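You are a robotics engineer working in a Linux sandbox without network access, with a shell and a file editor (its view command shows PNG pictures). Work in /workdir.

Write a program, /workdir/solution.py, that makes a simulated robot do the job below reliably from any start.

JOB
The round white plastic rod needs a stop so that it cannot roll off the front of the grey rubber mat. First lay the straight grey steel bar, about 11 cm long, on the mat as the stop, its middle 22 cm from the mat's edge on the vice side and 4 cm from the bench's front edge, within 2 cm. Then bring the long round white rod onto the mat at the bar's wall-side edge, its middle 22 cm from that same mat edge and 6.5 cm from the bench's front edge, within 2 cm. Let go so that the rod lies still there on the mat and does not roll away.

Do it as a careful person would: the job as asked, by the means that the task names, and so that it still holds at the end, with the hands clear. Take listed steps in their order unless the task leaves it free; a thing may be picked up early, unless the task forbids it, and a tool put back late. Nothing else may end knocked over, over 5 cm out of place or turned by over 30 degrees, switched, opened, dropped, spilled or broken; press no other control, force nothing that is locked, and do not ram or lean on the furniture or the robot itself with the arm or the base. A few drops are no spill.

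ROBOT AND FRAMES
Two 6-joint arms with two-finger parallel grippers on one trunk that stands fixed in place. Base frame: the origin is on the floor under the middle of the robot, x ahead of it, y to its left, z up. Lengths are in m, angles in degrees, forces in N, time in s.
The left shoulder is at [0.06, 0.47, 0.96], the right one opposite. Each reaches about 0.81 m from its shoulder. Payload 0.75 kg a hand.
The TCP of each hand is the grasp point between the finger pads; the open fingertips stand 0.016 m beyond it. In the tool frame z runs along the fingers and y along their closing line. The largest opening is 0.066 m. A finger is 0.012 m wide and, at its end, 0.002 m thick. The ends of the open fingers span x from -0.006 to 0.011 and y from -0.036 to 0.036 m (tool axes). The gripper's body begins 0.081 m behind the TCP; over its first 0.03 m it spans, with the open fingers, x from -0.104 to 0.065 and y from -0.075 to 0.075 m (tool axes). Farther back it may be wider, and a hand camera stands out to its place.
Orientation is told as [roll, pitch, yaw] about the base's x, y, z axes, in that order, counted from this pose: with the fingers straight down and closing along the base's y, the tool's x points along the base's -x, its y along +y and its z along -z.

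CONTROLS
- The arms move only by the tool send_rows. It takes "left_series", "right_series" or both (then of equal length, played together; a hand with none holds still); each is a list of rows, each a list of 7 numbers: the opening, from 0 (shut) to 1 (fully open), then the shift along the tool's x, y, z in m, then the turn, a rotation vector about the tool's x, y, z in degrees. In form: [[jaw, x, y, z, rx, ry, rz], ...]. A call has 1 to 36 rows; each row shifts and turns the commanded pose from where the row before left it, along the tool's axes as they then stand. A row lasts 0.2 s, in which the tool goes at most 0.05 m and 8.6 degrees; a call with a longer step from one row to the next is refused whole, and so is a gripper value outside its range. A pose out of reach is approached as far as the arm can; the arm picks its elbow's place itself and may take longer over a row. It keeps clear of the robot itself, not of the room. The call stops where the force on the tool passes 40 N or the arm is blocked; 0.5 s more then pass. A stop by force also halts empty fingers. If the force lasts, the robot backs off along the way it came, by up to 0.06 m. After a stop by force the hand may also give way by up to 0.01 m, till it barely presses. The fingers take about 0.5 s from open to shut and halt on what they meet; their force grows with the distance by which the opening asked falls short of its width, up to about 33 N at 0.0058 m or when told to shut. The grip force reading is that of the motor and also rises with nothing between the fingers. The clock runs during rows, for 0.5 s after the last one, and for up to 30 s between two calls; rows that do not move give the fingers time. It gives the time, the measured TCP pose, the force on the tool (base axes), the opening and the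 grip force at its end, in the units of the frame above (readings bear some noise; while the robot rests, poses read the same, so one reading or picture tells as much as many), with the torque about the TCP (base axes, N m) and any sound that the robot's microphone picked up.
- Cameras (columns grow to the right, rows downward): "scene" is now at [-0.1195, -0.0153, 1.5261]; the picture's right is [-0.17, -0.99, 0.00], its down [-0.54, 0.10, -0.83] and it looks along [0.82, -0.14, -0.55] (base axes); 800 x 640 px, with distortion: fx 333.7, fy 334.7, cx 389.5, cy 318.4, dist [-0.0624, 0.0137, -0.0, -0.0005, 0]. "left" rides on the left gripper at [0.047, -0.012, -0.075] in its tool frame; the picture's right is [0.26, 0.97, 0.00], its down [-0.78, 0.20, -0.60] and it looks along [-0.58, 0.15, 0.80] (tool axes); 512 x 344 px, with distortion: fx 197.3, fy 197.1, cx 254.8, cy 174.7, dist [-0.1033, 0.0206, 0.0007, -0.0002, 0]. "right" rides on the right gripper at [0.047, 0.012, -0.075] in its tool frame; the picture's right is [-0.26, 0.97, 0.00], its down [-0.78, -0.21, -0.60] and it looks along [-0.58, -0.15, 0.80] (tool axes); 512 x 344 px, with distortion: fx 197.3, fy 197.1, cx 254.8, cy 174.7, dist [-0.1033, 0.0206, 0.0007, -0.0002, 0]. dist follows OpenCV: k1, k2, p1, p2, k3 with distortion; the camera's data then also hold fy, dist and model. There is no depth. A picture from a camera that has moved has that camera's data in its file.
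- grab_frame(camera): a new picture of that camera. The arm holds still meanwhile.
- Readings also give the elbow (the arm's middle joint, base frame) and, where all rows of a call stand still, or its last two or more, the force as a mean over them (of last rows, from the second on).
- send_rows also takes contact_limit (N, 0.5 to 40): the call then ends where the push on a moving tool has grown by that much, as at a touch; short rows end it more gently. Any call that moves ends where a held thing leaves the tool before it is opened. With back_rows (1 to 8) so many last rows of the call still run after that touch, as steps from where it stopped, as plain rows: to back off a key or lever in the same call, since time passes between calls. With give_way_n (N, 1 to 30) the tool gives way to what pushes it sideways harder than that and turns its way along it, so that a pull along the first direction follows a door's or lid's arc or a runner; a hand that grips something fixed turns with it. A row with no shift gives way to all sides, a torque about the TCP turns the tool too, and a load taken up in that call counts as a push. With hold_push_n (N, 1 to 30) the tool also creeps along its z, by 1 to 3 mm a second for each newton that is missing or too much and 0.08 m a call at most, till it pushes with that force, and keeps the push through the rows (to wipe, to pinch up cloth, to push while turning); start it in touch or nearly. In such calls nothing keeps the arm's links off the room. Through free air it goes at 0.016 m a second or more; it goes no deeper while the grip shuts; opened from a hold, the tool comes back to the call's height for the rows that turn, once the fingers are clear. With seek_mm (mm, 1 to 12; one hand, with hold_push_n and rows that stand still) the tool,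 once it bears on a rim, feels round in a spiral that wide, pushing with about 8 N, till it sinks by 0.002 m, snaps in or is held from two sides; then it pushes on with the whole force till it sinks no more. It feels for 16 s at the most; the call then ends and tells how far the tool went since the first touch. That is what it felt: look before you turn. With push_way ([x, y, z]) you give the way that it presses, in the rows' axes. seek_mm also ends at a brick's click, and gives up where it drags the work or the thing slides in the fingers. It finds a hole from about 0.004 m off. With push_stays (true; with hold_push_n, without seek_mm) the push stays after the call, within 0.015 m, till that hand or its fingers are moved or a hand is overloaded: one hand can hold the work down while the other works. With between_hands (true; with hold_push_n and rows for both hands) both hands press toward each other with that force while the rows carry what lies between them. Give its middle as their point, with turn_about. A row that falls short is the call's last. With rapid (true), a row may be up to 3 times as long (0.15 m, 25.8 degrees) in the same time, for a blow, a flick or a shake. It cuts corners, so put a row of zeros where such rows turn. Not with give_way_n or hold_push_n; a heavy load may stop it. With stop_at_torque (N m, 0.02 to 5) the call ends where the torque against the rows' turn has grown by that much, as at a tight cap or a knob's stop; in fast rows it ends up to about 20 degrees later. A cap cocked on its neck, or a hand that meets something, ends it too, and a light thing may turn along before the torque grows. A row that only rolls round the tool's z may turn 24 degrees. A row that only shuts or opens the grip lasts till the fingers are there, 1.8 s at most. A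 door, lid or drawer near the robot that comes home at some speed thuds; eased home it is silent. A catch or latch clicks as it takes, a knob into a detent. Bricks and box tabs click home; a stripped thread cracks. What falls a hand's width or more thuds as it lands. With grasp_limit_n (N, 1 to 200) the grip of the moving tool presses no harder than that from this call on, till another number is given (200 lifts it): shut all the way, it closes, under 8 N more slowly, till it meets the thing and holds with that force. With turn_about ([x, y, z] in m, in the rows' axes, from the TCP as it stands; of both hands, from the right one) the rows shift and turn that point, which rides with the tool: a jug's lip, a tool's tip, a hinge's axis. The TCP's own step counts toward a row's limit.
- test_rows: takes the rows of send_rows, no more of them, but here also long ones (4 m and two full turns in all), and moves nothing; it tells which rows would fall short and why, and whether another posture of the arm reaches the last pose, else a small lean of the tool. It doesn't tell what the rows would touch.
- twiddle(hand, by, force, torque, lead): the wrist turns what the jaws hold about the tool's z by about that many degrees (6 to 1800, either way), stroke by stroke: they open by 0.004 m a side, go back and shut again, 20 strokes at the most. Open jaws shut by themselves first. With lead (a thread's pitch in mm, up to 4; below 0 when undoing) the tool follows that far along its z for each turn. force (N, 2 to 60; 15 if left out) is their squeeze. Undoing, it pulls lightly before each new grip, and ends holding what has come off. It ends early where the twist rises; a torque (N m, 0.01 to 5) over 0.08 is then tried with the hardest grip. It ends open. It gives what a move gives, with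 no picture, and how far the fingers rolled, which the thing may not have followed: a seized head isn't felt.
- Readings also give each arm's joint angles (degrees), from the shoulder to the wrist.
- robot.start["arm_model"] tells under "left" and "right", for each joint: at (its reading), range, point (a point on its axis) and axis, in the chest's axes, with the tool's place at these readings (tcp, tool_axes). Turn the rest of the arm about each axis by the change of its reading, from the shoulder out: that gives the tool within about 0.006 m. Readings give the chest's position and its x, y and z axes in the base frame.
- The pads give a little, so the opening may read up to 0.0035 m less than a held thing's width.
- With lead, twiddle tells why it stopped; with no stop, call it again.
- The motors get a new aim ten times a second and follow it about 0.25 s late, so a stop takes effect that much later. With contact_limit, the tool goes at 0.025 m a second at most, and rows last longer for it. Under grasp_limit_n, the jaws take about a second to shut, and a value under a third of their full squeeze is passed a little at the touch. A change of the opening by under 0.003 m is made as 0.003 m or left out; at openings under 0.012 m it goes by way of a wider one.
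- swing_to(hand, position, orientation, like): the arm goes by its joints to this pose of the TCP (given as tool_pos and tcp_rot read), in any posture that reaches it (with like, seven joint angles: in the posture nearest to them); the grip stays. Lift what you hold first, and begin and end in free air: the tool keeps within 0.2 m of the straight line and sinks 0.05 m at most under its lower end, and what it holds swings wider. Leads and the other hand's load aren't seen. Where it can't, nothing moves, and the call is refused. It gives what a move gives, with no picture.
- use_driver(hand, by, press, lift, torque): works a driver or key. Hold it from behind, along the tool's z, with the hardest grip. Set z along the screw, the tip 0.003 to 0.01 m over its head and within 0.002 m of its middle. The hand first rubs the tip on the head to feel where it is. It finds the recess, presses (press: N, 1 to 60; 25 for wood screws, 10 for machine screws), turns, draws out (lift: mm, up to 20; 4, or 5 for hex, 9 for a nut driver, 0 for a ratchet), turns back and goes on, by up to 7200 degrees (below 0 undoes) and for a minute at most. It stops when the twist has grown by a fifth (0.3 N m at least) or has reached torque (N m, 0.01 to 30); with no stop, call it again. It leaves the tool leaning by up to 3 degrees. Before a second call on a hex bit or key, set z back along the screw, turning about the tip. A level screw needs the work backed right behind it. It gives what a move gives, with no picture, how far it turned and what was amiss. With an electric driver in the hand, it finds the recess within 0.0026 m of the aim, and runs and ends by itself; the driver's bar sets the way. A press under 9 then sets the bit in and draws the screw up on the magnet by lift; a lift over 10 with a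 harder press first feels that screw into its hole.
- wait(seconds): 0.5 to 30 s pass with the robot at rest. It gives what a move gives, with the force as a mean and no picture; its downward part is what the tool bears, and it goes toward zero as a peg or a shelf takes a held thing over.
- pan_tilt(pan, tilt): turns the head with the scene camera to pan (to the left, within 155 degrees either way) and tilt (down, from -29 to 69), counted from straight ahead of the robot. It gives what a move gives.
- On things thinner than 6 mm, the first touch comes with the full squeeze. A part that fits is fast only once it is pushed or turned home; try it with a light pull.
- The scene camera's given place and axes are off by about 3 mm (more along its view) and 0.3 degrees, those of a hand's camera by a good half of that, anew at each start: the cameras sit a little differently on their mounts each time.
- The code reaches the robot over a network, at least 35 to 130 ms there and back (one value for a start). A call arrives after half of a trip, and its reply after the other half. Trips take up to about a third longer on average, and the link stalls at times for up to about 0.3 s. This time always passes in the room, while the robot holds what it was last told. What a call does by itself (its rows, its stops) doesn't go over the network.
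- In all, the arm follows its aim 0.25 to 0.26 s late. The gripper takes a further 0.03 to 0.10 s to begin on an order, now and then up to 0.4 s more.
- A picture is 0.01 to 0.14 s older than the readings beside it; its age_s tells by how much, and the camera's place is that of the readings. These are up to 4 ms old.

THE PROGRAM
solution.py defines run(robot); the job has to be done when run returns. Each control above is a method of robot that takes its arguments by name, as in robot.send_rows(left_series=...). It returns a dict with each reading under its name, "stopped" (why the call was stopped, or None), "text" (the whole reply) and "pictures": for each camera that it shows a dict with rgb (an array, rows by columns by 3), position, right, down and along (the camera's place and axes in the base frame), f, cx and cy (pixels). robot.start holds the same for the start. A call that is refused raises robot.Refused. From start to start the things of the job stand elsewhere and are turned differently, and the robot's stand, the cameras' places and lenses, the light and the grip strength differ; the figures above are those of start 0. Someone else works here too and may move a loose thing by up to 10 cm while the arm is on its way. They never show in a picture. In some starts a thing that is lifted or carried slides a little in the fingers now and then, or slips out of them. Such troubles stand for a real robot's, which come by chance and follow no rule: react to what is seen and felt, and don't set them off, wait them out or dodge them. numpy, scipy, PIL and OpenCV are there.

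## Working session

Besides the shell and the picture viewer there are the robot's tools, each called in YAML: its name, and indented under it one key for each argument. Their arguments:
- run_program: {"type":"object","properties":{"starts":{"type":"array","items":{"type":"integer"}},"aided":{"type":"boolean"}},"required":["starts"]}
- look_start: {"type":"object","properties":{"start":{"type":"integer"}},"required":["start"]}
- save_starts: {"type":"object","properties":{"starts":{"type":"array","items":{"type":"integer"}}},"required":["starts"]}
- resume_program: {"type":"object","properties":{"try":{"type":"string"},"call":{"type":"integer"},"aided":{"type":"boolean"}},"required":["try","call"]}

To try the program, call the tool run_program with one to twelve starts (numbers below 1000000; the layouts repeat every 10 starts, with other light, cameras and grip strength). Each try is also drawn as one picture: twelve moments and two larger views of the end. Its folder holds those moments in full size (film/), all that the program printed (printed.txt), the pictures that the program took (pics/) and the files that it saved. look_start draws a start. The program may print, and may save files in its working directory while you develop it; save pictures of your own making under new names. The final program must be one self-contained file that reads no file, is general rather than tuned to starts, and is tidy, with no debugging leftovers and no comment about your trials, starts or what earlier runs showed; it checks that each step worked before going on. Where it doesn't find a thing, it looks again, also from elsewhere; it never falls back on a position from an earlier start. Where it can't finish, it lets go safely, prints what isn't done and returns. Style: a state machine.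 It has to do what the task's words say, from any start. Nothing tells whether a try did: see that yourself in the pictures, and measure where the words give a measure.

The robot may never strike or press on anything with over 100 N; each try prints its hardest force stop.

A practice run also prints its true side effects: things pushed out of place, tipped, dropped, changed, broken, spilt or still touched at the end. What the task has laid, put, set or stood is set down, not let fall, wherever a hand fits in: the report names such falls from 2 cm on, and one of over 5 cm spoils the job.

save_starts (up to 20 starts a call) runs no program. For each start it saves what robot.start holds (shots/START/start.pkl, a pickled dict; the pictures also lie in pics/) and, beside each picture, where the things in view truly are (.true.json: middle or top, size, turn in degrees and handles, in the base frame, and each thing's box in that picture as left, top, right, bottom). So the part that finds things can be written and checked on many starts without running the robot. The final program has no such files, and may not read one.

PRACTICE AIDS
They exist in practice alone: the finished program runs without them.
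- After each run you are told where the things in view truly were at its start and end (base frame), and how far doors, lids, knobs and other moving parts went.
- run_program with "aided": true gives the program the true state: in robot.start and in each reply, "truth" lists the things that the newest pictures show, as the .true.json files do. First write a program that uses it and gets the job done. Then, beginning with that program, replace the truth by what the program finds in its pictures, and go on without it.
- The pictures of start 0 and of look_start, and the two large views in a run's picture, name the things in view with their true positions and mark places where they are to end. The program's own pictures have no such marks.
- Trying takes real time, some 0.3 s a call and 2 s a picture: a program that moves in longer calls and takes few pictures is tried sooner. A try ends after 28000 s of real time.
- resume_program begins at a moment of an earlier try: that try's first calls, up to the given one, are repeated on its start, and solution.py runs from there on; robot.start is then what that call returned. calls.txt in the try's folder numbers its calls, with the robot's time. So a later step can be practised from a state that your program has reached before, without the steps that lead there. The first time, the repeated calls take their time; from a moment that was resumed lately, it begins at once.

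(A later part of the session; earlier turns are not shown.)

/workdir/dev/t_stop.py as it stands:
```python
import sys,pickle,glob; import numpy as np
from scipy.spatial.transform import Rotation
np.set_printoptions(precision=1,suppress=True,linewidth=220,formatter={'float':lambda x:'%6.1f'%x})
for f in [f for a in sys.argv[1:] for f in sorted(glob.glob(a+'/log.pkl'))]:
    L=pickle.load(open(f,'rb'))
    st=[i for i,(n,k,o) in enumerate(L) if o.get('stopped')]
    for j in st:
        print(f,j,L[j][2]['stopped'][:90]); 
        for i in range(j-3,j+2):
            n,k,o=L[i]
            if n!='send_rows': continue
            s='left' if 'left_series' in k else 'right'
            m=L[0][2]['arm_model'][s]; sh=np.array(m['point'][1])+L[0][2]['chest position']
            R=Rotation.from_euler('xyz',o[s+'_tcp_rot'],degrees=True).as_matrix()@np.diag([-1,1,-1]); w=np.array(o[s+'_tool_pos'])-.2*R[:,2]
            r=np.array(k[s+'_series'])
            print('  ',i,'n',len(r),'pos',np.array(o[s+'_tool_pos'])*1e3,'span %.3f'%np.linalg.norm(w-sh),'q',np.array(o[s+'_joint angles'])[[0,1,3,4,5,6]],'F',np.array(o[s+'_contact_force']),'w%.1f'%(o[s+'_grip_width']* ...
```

```bash
cd /workdir && rm -rf dev/src_ctx4a && cp -r src dev/src_ctx4a; python dev/t_stop.py 'runs/013*'; python dev/rep.py runs/013_start28 0 60 | cut -c1-150 | grep -v '  fit'; for s in 21 23 26 27 29; do echo $s; python dev/rep.py runs/013_start$s | grep '>>\|survey' | cut -c1-130; done
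```

```text
runs/013_start28/log.pkl 42 stopped in row 4 (left hand): the force on the tool passed its limit at 40 N (the readings
   39 n 3 pos [ 479.9   91.9  932.2] span 0.522 q [  34.5   32.2   72.0   25.3   59.8  -61.6] F [  23.3  -15.0   -6.1] w24.6 sum [ -10.1   -1.1   -3.3]
   40 n 7 pos [ 480.3   41.9  934.9] span 0.546 q [  39.6   37.3   62.6   21.0   59.6  -54.8] F [ -20.2   16.9   -5.9] w24.6 sum [   1.3  -50.4  -22.5]
   41 n 7 pos [ 476.9   -8.5  933.5] span 0.570 q [  44.5   44.1   50.7   16.4   61.1  -48.2] F [ -21.5   21.7   -8.1] w24.6 sum [  -4.0  -49.6   -0.9]
   42 n 4 pos [ 458.2  -10.2  924.0] span 0.559 q [  46.0   41.9   56.4   16.1   58.3  -47.6] F [  -5.8    4.6   -2.8] w24.6 sum [ -19.5   -1.0   29.6]
   43 n 3 pos [ 459.1  -10.7  924.6] span 0.559 q [  46.0   41.9   56.3   16.2   58.0  -47.9] F [   1.6   -2.5   -3.4] w24.6 sum [   2.2   -1.8   11.3]
9   survey [ -0.1  -6.0] | bar [ 49.7 136.1] -90.3 s1.19 | rod [ 22.4  96.3] -89.6 s1.74
9   >> steel bar left off 0.00 lean 24 tilt 6 -10 to [ 0.058 -0.025]
15   >> APPROACH: the hand's camera does not find the steel bar where it was
21   survey [ -0.1  -5.0] | bar [ 85.0  78.0] -90.2 s1.36 | rod [ 22.5  95.3] -89.8 s1.74
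21   >> steel bar left off 0.00 lean 28 tilt 0 -6 to [ 0.058 -0.025]
42   >> CARRY: the left arm was stopped: stopped in row 4 (left hand): the force on the tool passed its limit at 40 N (the readings are from after the
53   survey [ -0.0  -4.0] | bar [ 63.0 -27.6] -91.9 s1.21 | rod [ 22.5  94.2] -90.0 s1.73
53   >> steel bar right off 0.04 lean 20 tilt 3 0 to [ 0.043 -0.217]
calls 209 time 301.6
21
13   survey [  2.1 -10.0] | bar [123.4  79.1] -90.0 s1.35 | rod None
22   >> steel bar left off 0.00 lean 22 tilt -6 0 to [ 0.043 -0.217]
69   survey [  2.1 -10.0] | bar [ 45.3 -221.1] -89.1 s1.30 | rod None
78   >> white rod left off 0.00 lean 0 tilt 0 0 to [ 0.065 -0.217]
150   survey [  3.2  -8.0] | bar [ 44.4 -221.1] -89.8 s1.18 | rod [ 63.8 -217.3] -89.8 s0.00
150   >> Done: the bar lies on the mat as the stop, and the rod lies still at its wall side.
23
9   survey [  2.1 -11.0] | bar [102.4  81.1] -90.4 s1.42 | rod [ 21.0  93.8] -90.0 s1.69
9   >> steel bar left off 0.00 lean 0 tilt 0 0 to [ 0.043 -0.217]
15   >> APPROACH: the hand's camera does not find the steel bar where it was
21   survey [  2.0 -11.0] | bar [161.8 130.0] -92.1 s1.20 | rod [ 21.1  93.8] -90.0 s1.64
21   >> steel bar left off 0.00 lean 0 tilt 0 0 to [ 0.043 -0.217]
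67   survey [  2.1 -11.0] | bar [ 43.2 -217.6] -89.9 s1.45 | rod [ 21.0  93.8] -90.0 s1.65
67   >> white rod left off 0.00 lean 0 tilt 0 0 to [ 0.065 -0.217]
140   survey [  2.1 -11.0] | bar [ 46.7 -217.1] -89.3 s1.32 | rod [ 70.9 -219.7] -88.8 s1.44
140   >> Done: the bar lies on the mat as the stop, and the rod lies still at its wall side.
26
9   survey [  5.7  -1.0] | bar [111.4  80.4] -89.2 s1.31 | rod [ 48.4 101.4] -89.6 s1.72
9   >> steel bar left off 0.00 lean 32 tilt 0 -10 to [ 0.034 -0.075]
15   >> APPROACH: the steel bar is no longer where it was
21   survey [  5.7  -1.0] | bar [123.5 139.9] -90.3 s1.31 | rod [ 48.5 101.4] -89.5 s1.68
21   >> steel bar left off 0.00 lean 30 tilt 0 -10 to [ 0.034 -0.075]
60   survey [  5.8  -1.0] | bar [ 37.3 -69.2] -89.1 s1.16 | rod [ 48.4 101.3] -89.5 s1.65
60   >> steel bar right off 0.00 lean 14 tilt 3 0 to [ 0.043 -0.217]
105   survey [  5.7  -1.0] | bar [ 46.7 -220.7] -90.0 s1.18 | rod [ 48.4 101.7] -89.5 s1.63
105   >> white rod left off 0.00 lean 24 tilt 0 -3 to [ 0.034 -0.025]
147   survey [  5.8  -1.0] | bar [ 46.3 -220.3] -89.7 s1.20 | rod [ 36.6 -25.7] -90.2 s1.82
147   >> white rod right off 0.02 lean 16 tilt 3 0 to [ 0.065 -0.217]
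218   survey [  5.7  -1.0] | bar [ 46.2 -219.6] -89.1 s1.20 | rod [ 69.4 -218.1] -89.1 s0.00
218   >> Done: the bar lies on the mat as the stop, and the rod lies still at its wall side.
27
9   survey [ -1.2 -13.1] | bar [ 99.7 153.4] -90.7 s1.19 | rod [ 32.5 139.1] -90.1 s1.76
9   >> steel bar left off 0.00 lean 0 tilt 0 0 to [ 0.043 -0.217]
15   >> APPROACH: the hand's camera does not find the steel bar where it was
21   survey [ -1.2 -13.2] | bar [132.3  86.9] -90.5 s1.44 | rod [ 32.5 139.2] -90.2 s1.74
21   >> steel bar left off 0.00 lean 18 tilt -3 0 to [ 0.043 -0.217]
66   survey [ -1.2 -13.1] | bar [ 41.3 -217.2] -89.1 s1.41 | rod [ 32.5 139.1] -90.2 s1.74
66   >> white rod left off 0.00 lean 0 tilt 0 0 to [ 0.065 -0.217]
140   survey [ -1.2 -13.1] | bar [ 42.8 -216.5] -89.2 s1.27 | rod [ 65.5 -216.3] -89.2 s0.00
140   >> Done: the bar lies on the mat as the stop, and the rod lies still at its wall side.
29
9   survey [ -3.8  -2.0] | bar [127.9 132.8] -89.5 s1.34 | rod [ 50.3 122.4] -89.6 s1.64
9   >> steel bar left off 0.00 lean 26 tilt -10 -10 to [0.094 0.1  ]
15   >> APPROACH: the hand's camera does not find the steel bar where it was
21   survey [ -3.9  -2.0] | bar [ 72.3 104.9] -92.2 s1.38 | rod [ 49.3 122.4] -89.4 s1.65
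21   >> steel bar right off 0.00 lean 30 tilt 10 0 to [ 0.043 -0.217]
66   survey [ -3.9  -2.0] | bar [ 44.6 -218.3] -89.2 s1.36 | rod [ 49.8 122.5] -89.5 s1.62
66   >> white rod right off 0.02 lean 24 tilt 6 3 to [ 0.065 -0.217]
144   survey [ -3.8  -2.0] | bar [ 44.4 -218.0] -90.5 s1.32 | rod [ 67.4 -214.8] -90.5 s0.00
144   >> Done: the bar lies on the mat as the stop, and the rod lies still at its wall side.
```

View /workdir/runs/013_start24/film.png

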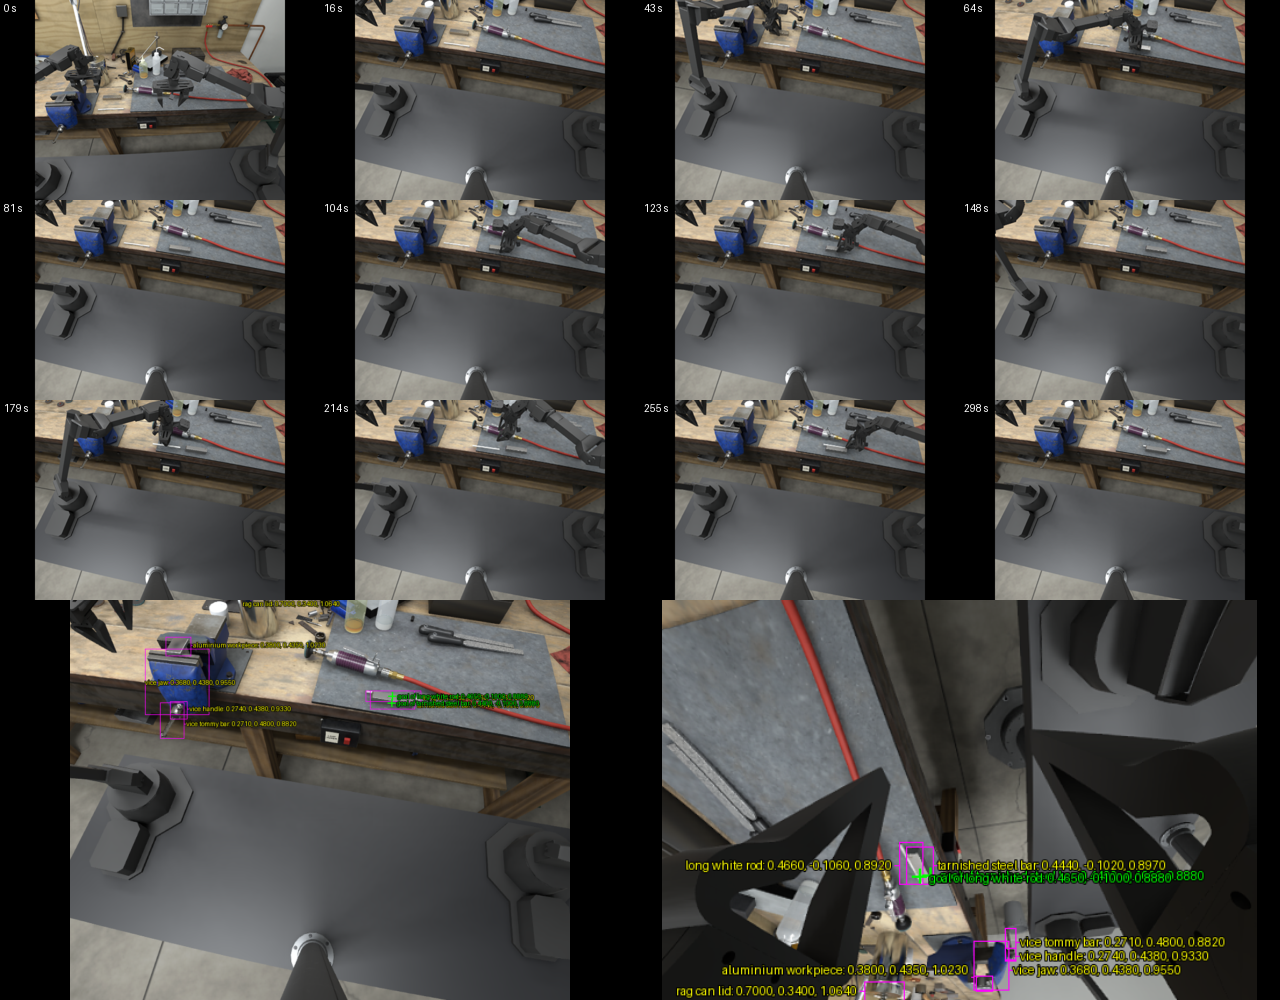

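```bash
cd /workdir && ls && wc -l src/*.py
```

```text
dev
pics
runs
shots
solution.py
src
start0
   94 src/a_head.py
  158 src/b_fit.py
  240 src/c_scene.py
  260 src/d_arm.py
  163 src/e_plan.py
  398 src/f_job.py
 1313 total
```

```bash
cd /workdir && cat src/a_head.py src/b_fit.py src/c_scene.py
```

```text
"""Lay the steel bar on the rubber mat as a stop, then lay the white rod behind it.

The head camera finds the bench's front edge, the mat, the vice and the two things. A hand camera
guides each grasp and the rod's last millimetres. Where no arm reaches both a thing and its goal,
one arm lays the thing on the mat midway and the other arm takes it from there.

Bench coordinates: u runs from the front edge to the wall, v from the mat's edge to the vice.
"""
from dataclasses import dataclass, replace
from enum import Enum, auto
from itertools import product
from operator import attrgetter

import cv2
import numpy as np
from scipy.spatial.transform import Rotation

BENCH_Z = 0.880
MAT_Z = 0.888
UP = np.array([0.0, 0.0, 1.0])


@dataclass(frozen=True)
class Thing:
    name: str
    length: float
    width: float
    height: float
    goal: tuple


BAR = Thing("steel bar", 0.115, 0.025, 0.019, (0.043, -0.217))
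ROD = Thing("white rod", 0.152, 0.008, 0.008, (0.065, -0.217))

# The gripper, in tool axes.
FULL_OPENING = 0.066
TIP = 0.016
FINGER_WEDGE = np.array([(-0.006, 0, TIP), (0.006, 0, TIP), (-0.006, 0.002, TIP), (0.006, 0.002, TIP),
                         (-0.021, 0, -0.055), (0.021, 0, -0.055), (-0.021, 0.033, -0.055), (0.021, 0.033, -0.055)])
FINGER_ROOT = np.array([(x, y, z) for x, z in ((0.015, -0.033), (0.025, -0.041), (0.028, -0.066), (-0.020, -0.066))
                        for y in (0.002, 0.040)] + [(0.028, 0.075, -0.066), (-0.020, 0.075, -0.066)])
HAND_BODY = np.array([(x, y, z) for x in (-0.030, 0.030) for y in (-0.075, 0.075) for z in (-0.079, -0.125)])
HAND_CAMERA = np.array([(x, y, z) for x in (0.030, 0.065) for y in (-0.028, 0.028) for z in (-0.062, -0.111)])
HAND_BRACKET = np.array([(x, y, z) for x in (-0.104, 0.0) for y in (-0.028, 0.028) for z in (-0.081, -0.150)])


def other_than(thing):
    return ROD if thing is BAR else BAR


def heading(angle):
    """Level unit vector at this angle from the base's x."""
    return np.stack([np.cos(angle), np.sin(angle), np.zeros_like(angle)], -1)


def line_turn(angle):
    """The smallest turn that does to a line what a turn by this angle does."""
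    return (angle + np.pi / 2) % np.pi - np.pi / 2


def turn_about_up(angle):
    return Rotation.from_rotvec(UP * angle).as_matrix()


def box_corners(low, high):
    return np.array([(x, y, z) for x in (low[0], high[0]) for y in (low[1], high[1]) for z in (low[2], high[2])])


def between_corners(corners, steps=4):
    """Evenly spaced points on the lines between all corners of a convex solid."""
    share = np.linspace(0, 1, steps + 1)[:, None, None, None]
    return (corners[:, None] * share + corners[None] * (1 - share)).reshape(-1, 3)


@dataclass(frozen=True)
class Place:
    """Where a thing is: its middle, the angle of its length, and how well a picture bears that out."""
    middle: np.ndarray
    angle: float
    score: float = 0.0

    @property
    def axis(self):
        return heading(self.angle)

    @property
    def across(self):
        return heading(self.angle + np.pi / 2)

    def corners(self, thing):
        half = np.array([thing.length, thing.width, thing.height]) / 2
        return self.middle + box_corners(-half, half) @ turn_about_up(self.angle).T


# ---------------------------------------------------------------- pictures

class View:
    """One picture with its camera, and the parts of it that are hidden."""

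    def __init__(self, picture):
        self.rgb = picture["rgb"].astype(np.float32)
        self.position = np.array(picture["position"], np.float32)
        self.axes = np.array([picture["right"], picture["down"], picture["along"]], np.float32)
        self.lens = [float(picture["f"]), float(picture.get("fy", picture["f"])),
                     float(picture["cx"]), float(picture["cy"])]
        self.dist = [float(k) for k in picture.get("dist", np.zeros(5))]
        self.clear = np.zeros(self.rgb.shape[:2], np.float32)
        self.clear[3:-3, 3:-3] = 1

    def project(self, points):
        """Pixels of base-frame points; points beside or behind the camera fall far outside."""
        seen = (np.asarray(points, np.float32) - self.position).reshape(-1, 3) @ self.axes.T
        depth = np.maximum(seen[:, 2], 0.45 * np.hypot(seen[:, 0], seen[:, 1]) + 1e-6)
        x, y = seen[:, 0] / depth, seen[:, 1] / depth
        k1, k2, p1, p2, k3 = self.dist
        fx, fy, cx, cy = self.lens
        r2 = x * x + y * y
        gain = 1 + r2 * (k1 + r2 * (k2 + r2 * k3))
        pixels = np.stack([fx * (x * gain + 2 * p1 * x * y + p2 * (r2 + 2 * x * x)) + cx,
                           fy * (y * gain + 2 * p2 * x * y + p1 * (r2 + 2 * y * y)) + cy], -1)
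        return pixels.reshape(np.shape(points)[:-1] + (2,))

    def sample(self, image, points):
        """Values of an image at a two-dimensional array of base-frame points."""
        return cv2.remap(image, self.project(points), None, cv2.INTER_LINEAR)

    def hide(self, corners, margin):
        """Mark what lies behind a convex solid as hidden, with a margin in pixels."""
        hull = cv2.convexHull(np.round(self.project(between_corners(corners))).astype(np.int32))
        cv2.fillConvexPoly(self.clear, hull, 0)
        if margin:
            cv2.polylines(self.clear, [hull], True, 0, 2 * margin)


# How far a fit may stray in rise, pitch and roll.
LYING = (0.0005, 0.005, 0.005)
HELD = (0.002, 0.03, 0.01)
FROM_HAND = (0.004, 0.06, 0.06)


class Outline:
    """Fits the outline of the bar or the rod to the edges in a view.

    A guess is (along, across, turn, rise, pitch, roll), counted from an expected place. The last three
    take up the error of the camera's given pose and the tilt of a thing that is held.
    """
    SAMPLES = 14
    BATCH = 4000

    def __init__(self, view, thing, expected, slack):
        self.view, self.thing, self.expected, self.slack = view, thing, expected, np.array(slack)
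        around = expected.middle + np.mgrid[-0.08:0.08:15j, -0.08:0.08:15j, 0:1].reshape(3, 1, -1).T
        shown = view.sample(view.clear, around)[:, 0] > 0.5
        level = max(np.median(view.sample(view.rgb, around)[shown]), 40) if shown.any() else 128
        red, green, blue = np.moveaxis(view.rgb / np.float32(level), -1, 0)
        self.channels = [blue] if thing is ROD else [(red + green + blue) / 3, 1.5 * (red - blue)]
        self.maps = {}

    def gradients(self, blur):
        """The rod is whiter than all around it, so its edges have a sign. The bar mirrors, so its have none."""
        if blur not in self.maps:
            smooth = [cv2.GaussianBlur(channel, (0, 0), blur) for channel in self.channels]
            gain = 2.5 * np.hypot(blur, 0.9) / 8
            slopes = [(cv2.Sobel(s, -1, 1, 0, scale=gain), cv2.Sobel(s, -1, 0, 1, scale=gain)) for s in smooth]
            if self.thing is ROD:
                layers = [*slopes[0], np.zeros_like(smooth[0])]
            else:
                layers = [sum(s[i] * s[j] for s in slopes) for i, j in ((0, 0), (0, 1), (1, 1))]
            self.maps[blur] = np.dstack(layers + [self.view.clear])
        return self.maps[blur]

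    def frames(self, guesses):
        place = self.expected
        middle = place.middle + guesses[:, [0, 1, 3]] @ np.array([place.axis, place.across, UP])
        angles = np.column_stack([place.angle + guesses[:, 2], guesses[:, 4], guesses[:, 5]])
        return middle, np.moveaxis(Rotation.from_euler("ZYX", angles).as_matrix(), -1, 0)

    def edges(self, guesses):
        """Each edge as (start, end, weight), running clockwise around the thing as the camera sees it."""
        middle, (along, across, up) = self.frames(guesses)
        sight = self.view.position - middle
        half_length = along * self.thing.length / 2
        if self.thing is ROD:
            across = np.cross(sight, along)
            across /= np.linalg.norm(across, axis=1, keepdims=True)
            top = middle
        else:
            top = middle + up * self.thing.height / 2
        half_width = across * self.thing.width / 2
        ring = [top + a * half_length + b * half_width for a, b in ((-1, 1), (1, 1), (1, -1), (-1, -1))]
        edges = []
        for i, outward in enumerate((across, along, -across, -along)):
            start, end = ring[i], ring[(i + 1) % 4]
            weight = np.full(len(guesses), 0.4 if i % 2 else 1.0)
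            if self.thing is BAR:
                ray = self.view.position - (start + end) / 2
                facing = np.clip(4 * np.sum(ray * outward, 1) / np.linalg.norm(ray, axis=1) - 0.3, 0, 1)
                drop = up * self.thing.height
                edges.append((start - drop, end - drop, weight * facing / 2))
                weight = weight * (1 - facing / 2)
            edges.append((start, end, weight))
        return [edge for edge in edges if edge[2].any()]

    def evidence(self, guesses, blur):
        """Up to 1 where a clear edge lies all along the outline, below 0 where there is none; and the share in view."""
        share = np.linspace(0.06, 0.94, self.SAMPLES, dtype=np.float32)[:, None]
        total = shown = 0
        for start, end, weight in self.edges(guesses):
            steps = share if np.linalg.norm(end[0] - start[0]) > 0.05 else share[3:-2:4]
            start, end = start.astype(np.float32)[:, None], end.astype(np.float32)[:, None]
            pixels = self.view.project(start + (end - start) * steps)
            tangent = np.gradient(pixels, axis=1)
            tangent /= np.hypot(tangent[..., 0], tangent[..., 1])[..., None] + 1e-6
            nx, ny = -tangent[..., 1], tangent[..., 0]
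            a, b, c, clear = np.moveaxis(cv2.remap(self.gradients(blur), pixels, None, cv2.INTER_LINEAR), -1, 0)
            if self.thing is ROD:
                contrast = np.maximum(a * nx + b * ny, 0)
            else:
                contrast = np.sqrt(np.maximum(a * nx * nx + 2 * b * nx * ny + c * ny * ny, 0))
            total = total + weight * np.mean(clear * (contrast - 0.08) / (contrast + 0.08), 1)
            shown = shown + weight * np.mean(clear, 1)
        return total / 2.8, shown / 2.8

    def merit(self, guesses, blur):
        parts = [self.evidence(guesses[i:i + self.BATCH], blur)[0] for i in range(0, len(guesses), self.BATCH)]
        return np.concatenate(parts) - 0.01 * np.sum((guesses[:, 3:] / self.slack) ** 2, 1)

    def fit(self, along, across, turn):
        """The best place within these ranges of the expected one."""
        pixel = np.linalg.norm(self.view.position - self.expected.middle) / self.view.lens[0]
        coarse = float(np.clip(0.002 / pixel, 0.8, 2.5))
        step = np.array([0.004, 0.002, 0.004 / self.thing.length])
        ranges = [np.arange(-np.ceil(r / s), np.ceil(r / s) + 1) * s for r, s in zip((along, across, turn), step)]
        grid = np.stack(np.meshgrid(*ranges, [0], [0], [0], indexing="ij"), -1).reshape(-1, 6)
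        merit = self.merit(grid, coarse)
        random = np.random.default_rng(0)
        results = []
        for _ in range(3):
            seed = grid[np.argmax(merit)]
            merit[np.all(np.abs(grid[:, :3] - seed[:3]) <= 2.5 * step, 1)] = -np.inf
            guess, spread = seed, np.diag(np.r_[step, 0.6 * self.slack] ** 2)
            for blur in [coarse] * 3 + [0.8] * 9:
                guesses = guess + random.standard_normal((300, 6)) @ np.linalg.cholesky(spread).T
                best = guesses[np.argsort(-self.merit(guesses, blur))[:30]]
                spread = 0.25 * spread + 0.75 * (best - guess).T @ (best - guess) / len(best)
                guess = best.mean(0)
            results.append((self.merit(guess[None], 0.8)[0], guess))
        score, guess = max(results, key=lambda result: result[0])
        score /= max(self.evidence(guess[None], 0.8)[1][0], 0.4)
        return Place(self.frames(guess[None])[0][0], self.expected.angle + guess[2], float(score))




# ---------------------------------------------------------------- the bench

@dataclass(frozen=True)
class Bench:
    """The corner where the mat's edge meets the front edge, and the angle of u."""
    corner: np.ndarray
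    angle: float

    def point(self, u, v, z):
        return self.corner + np.stack(np.broadcast_arrays(u, v, z), -1) @ turn_about_up(self.angle).T

    def coordinates(self, points):
        return (points - self.corner) @ turn_about_up(self.angle)

    def surface(self, point):
        return MAT_Z if self.coordinates(point)[1] < 0 else BENCH_Z

    def place(self, thing, u, v):
        """The thing lying here, parallel to the front edge."""
        return Place(self.point(u, v, (MAT_Z if v < 0 else BENCH_Z) + thing.height / 2), self.angle + np.pi / 2)


def plan_view(view, bench, us, vs, z):
    """The picture redrawn from above, rows along u and columns along v, as logarithms of its colours."""
    points = bench.point(us[:, None], vs[None], z)
    return np.log(view.sample(view.rgb, points) + 15), view.sample(view.clear, points) > 0.5


def warmth(photo):
    return photo[..., 0] - photo[..., 2]


def box_means(image, cell):
    """A function that gives, for every cell, the image's mean over a box placed relative to that cell."""
    def mean(u0, u1, v0, v1):
        rows, columns = max(round((u1 - u0) / cell), 1), max(round((v1 - v0) / cell), 1)
        blurred = cv2.blur(image, (columns, rows), anchor=(0, 0))
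        return np.roll(blurred, (-round(u0 / cell), -round(v0 / cell)), (0, 1))
    return mean


def distinct(found, position, distance, count):
    """The first few of the found that lie at least this far apart."""
    kept = []
    for item in found:
        if len(kept) < count and all(np.linalg.norm(position(item) - position(other)) > distance for other in kept):
            kept.append(item)
    return kept


def likely_benches(view):
    """The few spots with warm wood to their left, even grey mat to their right and darkness in front."""
    cell = 0.004
    us, vs = np.arange(0.05, 0.95, cell), np.arange(-1.1, 1.1, cell)
    wood, mat = (0.0, 0.10, 0.0, 0.16), (0.0, 0.08, -0.30, 0.0)
    found = []
    for angle in np.radians([-12, -6, 0, 6, 12]):
        frame = Bench(np.zeros(3), angle)
        photo, shown = plan_view(view, frame, us, vs, BENCH_Z)
        light, warm = box_means(photo.mean(-1), cell), box_means(warmth(photo), cell)
        mottle = np.sqrt(np.maximum(box_means(warmth(photo) ** 2, cell)(*mat) - warm(*mat) ** 2, 0))
        signs = [warm(*wood) - warm(*mat) - 2 * mottle,
                 light(0.0, 0.02, 0.0, 0.16) - light(-0.02, 0.0, 0.0, 0.16),
                 light(0.01, 0.04, -0.30, 0.0) - light(-0.03, 0.0, -0.30, 0.0),
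                 box_means(shown.astype(np.float32), cell)(-0.04, 0.10, -0.30, 0.16) > 0.9]
        score = np.prod(np.maximum(signs, 0), 0)
        for i, j in np.argwhere((score == cv2.dilate(score, np.ones((25, 25)))) & (score > 0.02)):
            found.append((score[i, j], Bench(frame.point(us[i], vs[j], 0.0), angle)))
    return distinct([bench for _, bench in sorted(found, key=lambda item: -item[0])], attrgetter("corner"), 0.1, 4)


def steepest_rise(profiles, positions):
    """Where each column of profiles rises most steeply."""
    return positions[np.argmax(cv2.Sobel(cv2.GaussianBlur(profiles, (1, 0), 1.5), -1, 0, 1, ksize=1), 0)]


def fit_front_edge(view, bench, wooden):
    """The bench turned and shifted onto the line where wood meets darkness, and how many points lie on it."""
    us, vs = np.arange(-0.025, 0.025, 0.001), np.arange(-1.0, 0.9, 0.005)
    photo, shown = plan_view(view, bench, us, vs, BENCH_Z)
    light = photo.mean(-1)
    usable = shown.all(0) & (warmth(photo)[-12:].mean(0) > wooden) & (light[-12:].mean(0) - light[:12].mean(0) > 0.5)
    if usable.sum() < 5:
        return bench, 0
    front = np.column_stack([vs, steepest_rise(light, us)])[usable].astype(np.float32)
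    dv, du, v, u = cv2.fitLine(front, cv2.DIST_WELSCH, 0.002, 1e-5, 1e-5).ravel().astype(float)
    support = np.sum(np.abs((front - (v, u)) @ (du, -dv)) < 0.002)
    return Bench(bench.point(u - v * du / dv, 0.0, 0.0), bench.angle - np.arctan(du / dv)), support


def fit_bench(view, rough):
    """The exact corner near a rough one, or None where the two edges are not there."""
    wooden = wood_threshold(view, rough)
    fits = [fit_front_edge(view, replace(rough, angle=rough.angle + turn), wooden)
            for turn in np.radians(np.arange(-9, 10, 1.5))]
    bench, support = fit_front_edge(view, max(fits, key=lambda fit: fit[1])[0], wooden)
    vs = np.arange(-0.025, 0.025, 0.001)
    edge_z = BENCH_Z if bench.coordinates(view.position)[1] > 0 else MAT_Z
    photo, shown = plan_view(view, bench, np.arange(0.01, 0.12, 0.002), vs, edge_z)
    warm = warmth(photo)
    usable = shown.all(1) & (warm[:, -8:].mean(1) > wooden) & (warm[:, :8].mean(1) < wooden)
    if support < 40 or usable.sum() < 15:
        return None
    side = np.median(steepest_rise(np.ascontiguousarray(warm.T), vs)[usable])
    return replace(bench, corner=bench.point(0.0, side, 0.0))


def find_bench(view):
    return next(filter(None, (fit_bench(view, rough) for rough in likely_benches(view))), None)


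def wood_threshold(view, bench):
    return np.mean([warmth(colour) for colour in surface_colours(view, bench)])


def surface_colours(view, bench):
    """The colours of the bare wood and of the mat in this picture."""
    us = np.arange(0.01, 0.19, 0.004)
    return [np.median(plan_view(view, bench, us, vs, BENCH_Z)[0], (0, 1))
            for vs in (np.arange(0.01, 0.20, 0.004), np.arange(-0.45, -0.02, 0.004))]


class Obstacles:
    """What the hands keep clear of, in bench coordinates: the vice, the can behind it, and the grinder."""

    # From the near edge of the vice's base plate: its plate, jaws, work, body and foot, then the things at the wall.
    AT_VICE = np.array([[(-0.005, 0.000, 0.0), (0.175, 0.200, 0.886)],
                        [(-0.150, 0.030, 0.0), (0.020, 0.170, 1.005)],
                        [(-0.045, 0.070, 0.0), (0.010, 0.125, 1.042)],
                        [(0.020, 0.050, 0.0), (0.170, 0.150, 1.005)],
                        [(0.010, 0.018, 0.0), (0.130, 0.180, 0.910)],
                        [(0.310, -1.000, 0.0), (0.600, 0.500, 1.100)]])
    CAN_U, CAN_RADIUS = 0.300, 0.060
    # From the grinder's handle toward its hose, as (from, to, height, radius): disc, spindle, body, lever, hose.
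    ALONG_GRINDER = np.array([(-0.126, -0.124, 0.909, 0.026), (-0.120, -0.060, 0.909, 0.009),
                              (-0.055, 0.070, 0.909, 0.021), (-0.025, 0.075, 0.943, 0.011),
                              (0.070, 0.330, 0.905, 0.012)])

    def __init__(self, view, bench):
        self.bench = bench
        self.vice = self.find_vice(view)
        self.boxes = self.AT_VICE + (0.0, self.vice, 0.0)
        self.grinder = self.find_grinder(view)

    def find_vice(self, view):
        """Where the bare wood beside the mat ends."""
        vs = np.arange(0.05, 0.50, 0.002)
        photo, _ = plan_view(view, self.bench, np.arange(0.02, 0.17, 0.002), vs, BENCH_Z)
        covered = np.mean(warmth(photo) > wood_threshold(view, self.bench), 0) < 0.25
        return vs[np.argmax(covered)] if covered.any() else vs[-1]

    def find_grinder(self, view):
        """The middle of its purple handle and the direction to its red hose, or None."""
        us, vs = np.arange(0.03, 0.30, 0.003), np.arange(-0.50, 0.15, 0.003)
        photo, shown = plan_view(view, self.bench, us, vs, self.ALONG_GRINDER[0, 2])
        red, green, blue = np.moveaxis(photo - surface_colours(view, self.bench)[1], -1, 0)
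        cells = np.stack(np.meshgrid(us, vs, indexing="ij"), -1)
        purple = cells[shown & (red - green > 0.25) & (blue - green > 0.12) & (red - blue < 0.45)]
        if len(purple) < 80:
            return None
        handle = np.median(purple, 0)
        hose = cells[shown & (red - green > 0.6) & (red - blue > 0.6)] - handle
        hose = hose[np.abs(np.linalg.norm(hose, axis=1) - 0.20) < 0.05]
        return (handle, np.median(hose, 0) / np.linalg.norm(np.median(hose, 0))) if len(hose) > 30 else None

    def clearance(self, points):
        """The least distance of these base-frame points from the obstacles, below 0 inside of one."""
        points = self.bench.coordinates(points)[:, None]
        beyond = np.maximum(self.boxes[:, 0] - points, points - self.boxes[:, 1])
        least = np.min(np.linalg.norm(np.maximum(beyond, 0), axis=-1) + np.minimum(beyond.max(-1), 0))
        least = min(least, np.linalg.norm(points[..., :2] - (self.CAN_U, self.vice), axis=-1).min() - self.CAN_RADIUS)
        if self.grinder is None:
            return least
        (handle, (du, dv)), (first, last, height, radius) = self.grinder, self.ALONG_GRINDER.T
        along, aside = (points[..., :2] - handle) @ (du, dv), (points[..., :2] - handle) @ (dv, -du)
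        squares = (along - np.clip(along, first, last)) ** 2 + aside ** 2 + (points[..., 2] - height) ** 2
        return min(least, np.min(np.sqrt(squares) - radius))


def rod_score(blue, grey, cell):
    """How well a thin white line of the rod's length, lying along the rows among grey things, fits each cell."""
    half = ROD.length / 2
    blue, grey = box_means(blue, cell), box_means(grey, cell)
    beside = np.maximum(blue(-0.012, -0.008, 0, cell), blue(0.010, 0.014, 0, cell))
    ridge = box_means(np.clip((blue(-cell, 2 * cell, 0, cell) - beside) / 0.12, 0, 1), cell)
    beyond = (ridge(0, cell, half + 0.006, half + 0.036) + ridge(0, cell, -half - 0.036, -half - 0.006)) / 2
    calm = np.maximum(grey(-0.040, -0.010, -half, half), grey(0.010, 0.040, -half, half))
    return (ridge(0, cell, -half, half) - beyond) * calm ** 2


def bar_score(odd, grey, cell):
    """How well a grey strip of the bar's size, lying along the rows with bare surface around, fits each cell."""
    half = BAR.length / 2
    steel, odd = box_means(odd * grey, cell), box_means(odd, cell)
    around = [(-0.040, -0.026, -half, half), (0.024, 0.038, -half, half),
              (-0.016, 0.016, half + 0.008, half + 0.028), (-0.016, 0.016, -half - 0.028, -half - 0.008)]
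    return steel(-0.018, 0.018, -half, half) - np.mean([odd(*box) for box in around], 0)


def likely_places(view, bench, vice, thing):
    """The few places between the vice and the middle of the mat that look most like the thing."""
    cell, size = 0.002, 440
    steps = (np.arange(size) - size / 2) * cell
    square = Bench(bench.point(0.10, -0.06, 0.0), bench.angle)
    photo, _ = plan_view(view, square, steps, steps, (BENCH_Z + MAT_Z + thing.height) / 2)
    u, v, _ = np.moveaxis(bench.coordinates(square.point(steps[:, None], steps[None], 0.0)), -1, 0)
    wood, mat = surface_colours(view, bench)
    change = photo - np.where(v[..., None] > 0, wood, mat)
    odd = np.clip((np.hypot(change.mean(-1), 1.3 * warmth(change)) - 0.08) / 0.12, 0, 1)
    light, warm = (photo - mat).mean(-1), warmth(photo - mat)
    grey = (np.abs(light) < 0.5) & (np.abs(warm - 0.18) < 0.3) & (np.abs((photo - mat)[..., 1] - light) < 0.06)
    allowed = (u > 0) & (u < 0.26) & (v > -0.40) & (v < vice)
    layers = np.dstack([photo[..., 2] if thing is ROD else odd, grey, allowed]).astype(np.float32)
    found = []
    for turn in np.arange(-90, 90, 2.0):
        frame = replace(square, angle=bench.angle + np.radians(turn))
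        turned = cv2.warpAffine(layers, cv2.getRotationMatrix2D((size / 2, size / 2), -turn, 1), (size, size))
        look, grey, allowed = cv2.split(turned)
        score = (rod_score if thing is ROD else bar_score)(look, grey, cell) * allowed
        for i, j in np.argwhere((score == cv2.dilate(score, np.ones((15, 31)))) & (score > 0.15)):
            point = frame.point(steps[i], steps[j], 0.0)
            point[2] = bench.surface(point) + thing.height / 2
            found.append(Place(point, frame.angle + np.pi / 2, score[i, j]))
    return distinct(sorted(found, key=lambda place: -place.score), attrgetter("middle"), 0.05, 3)


def find_thing(view, bench, vice, thing, behind=None):
    """The likely place whose outline fits best, or None. The bar may hide some of a rod that lies behind it."""
    likely = likely_places(view, bench, vice, thing)
    if behind:
        view.hide(behind.corners(BAR), 0)
    found = []
    for guess in likely:
        place = Outline(view, thing, guess, LYING).fit(0.012, 0.008, 0.08)
        if place.score > 0.35:
            found.append(replace(place, score=place.score + guess.score))
    best = max(found, key=lambda place: place.score, default=None)
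    return best if best and best.score > (1.3 if thing is ROD else 0.95) else None
```

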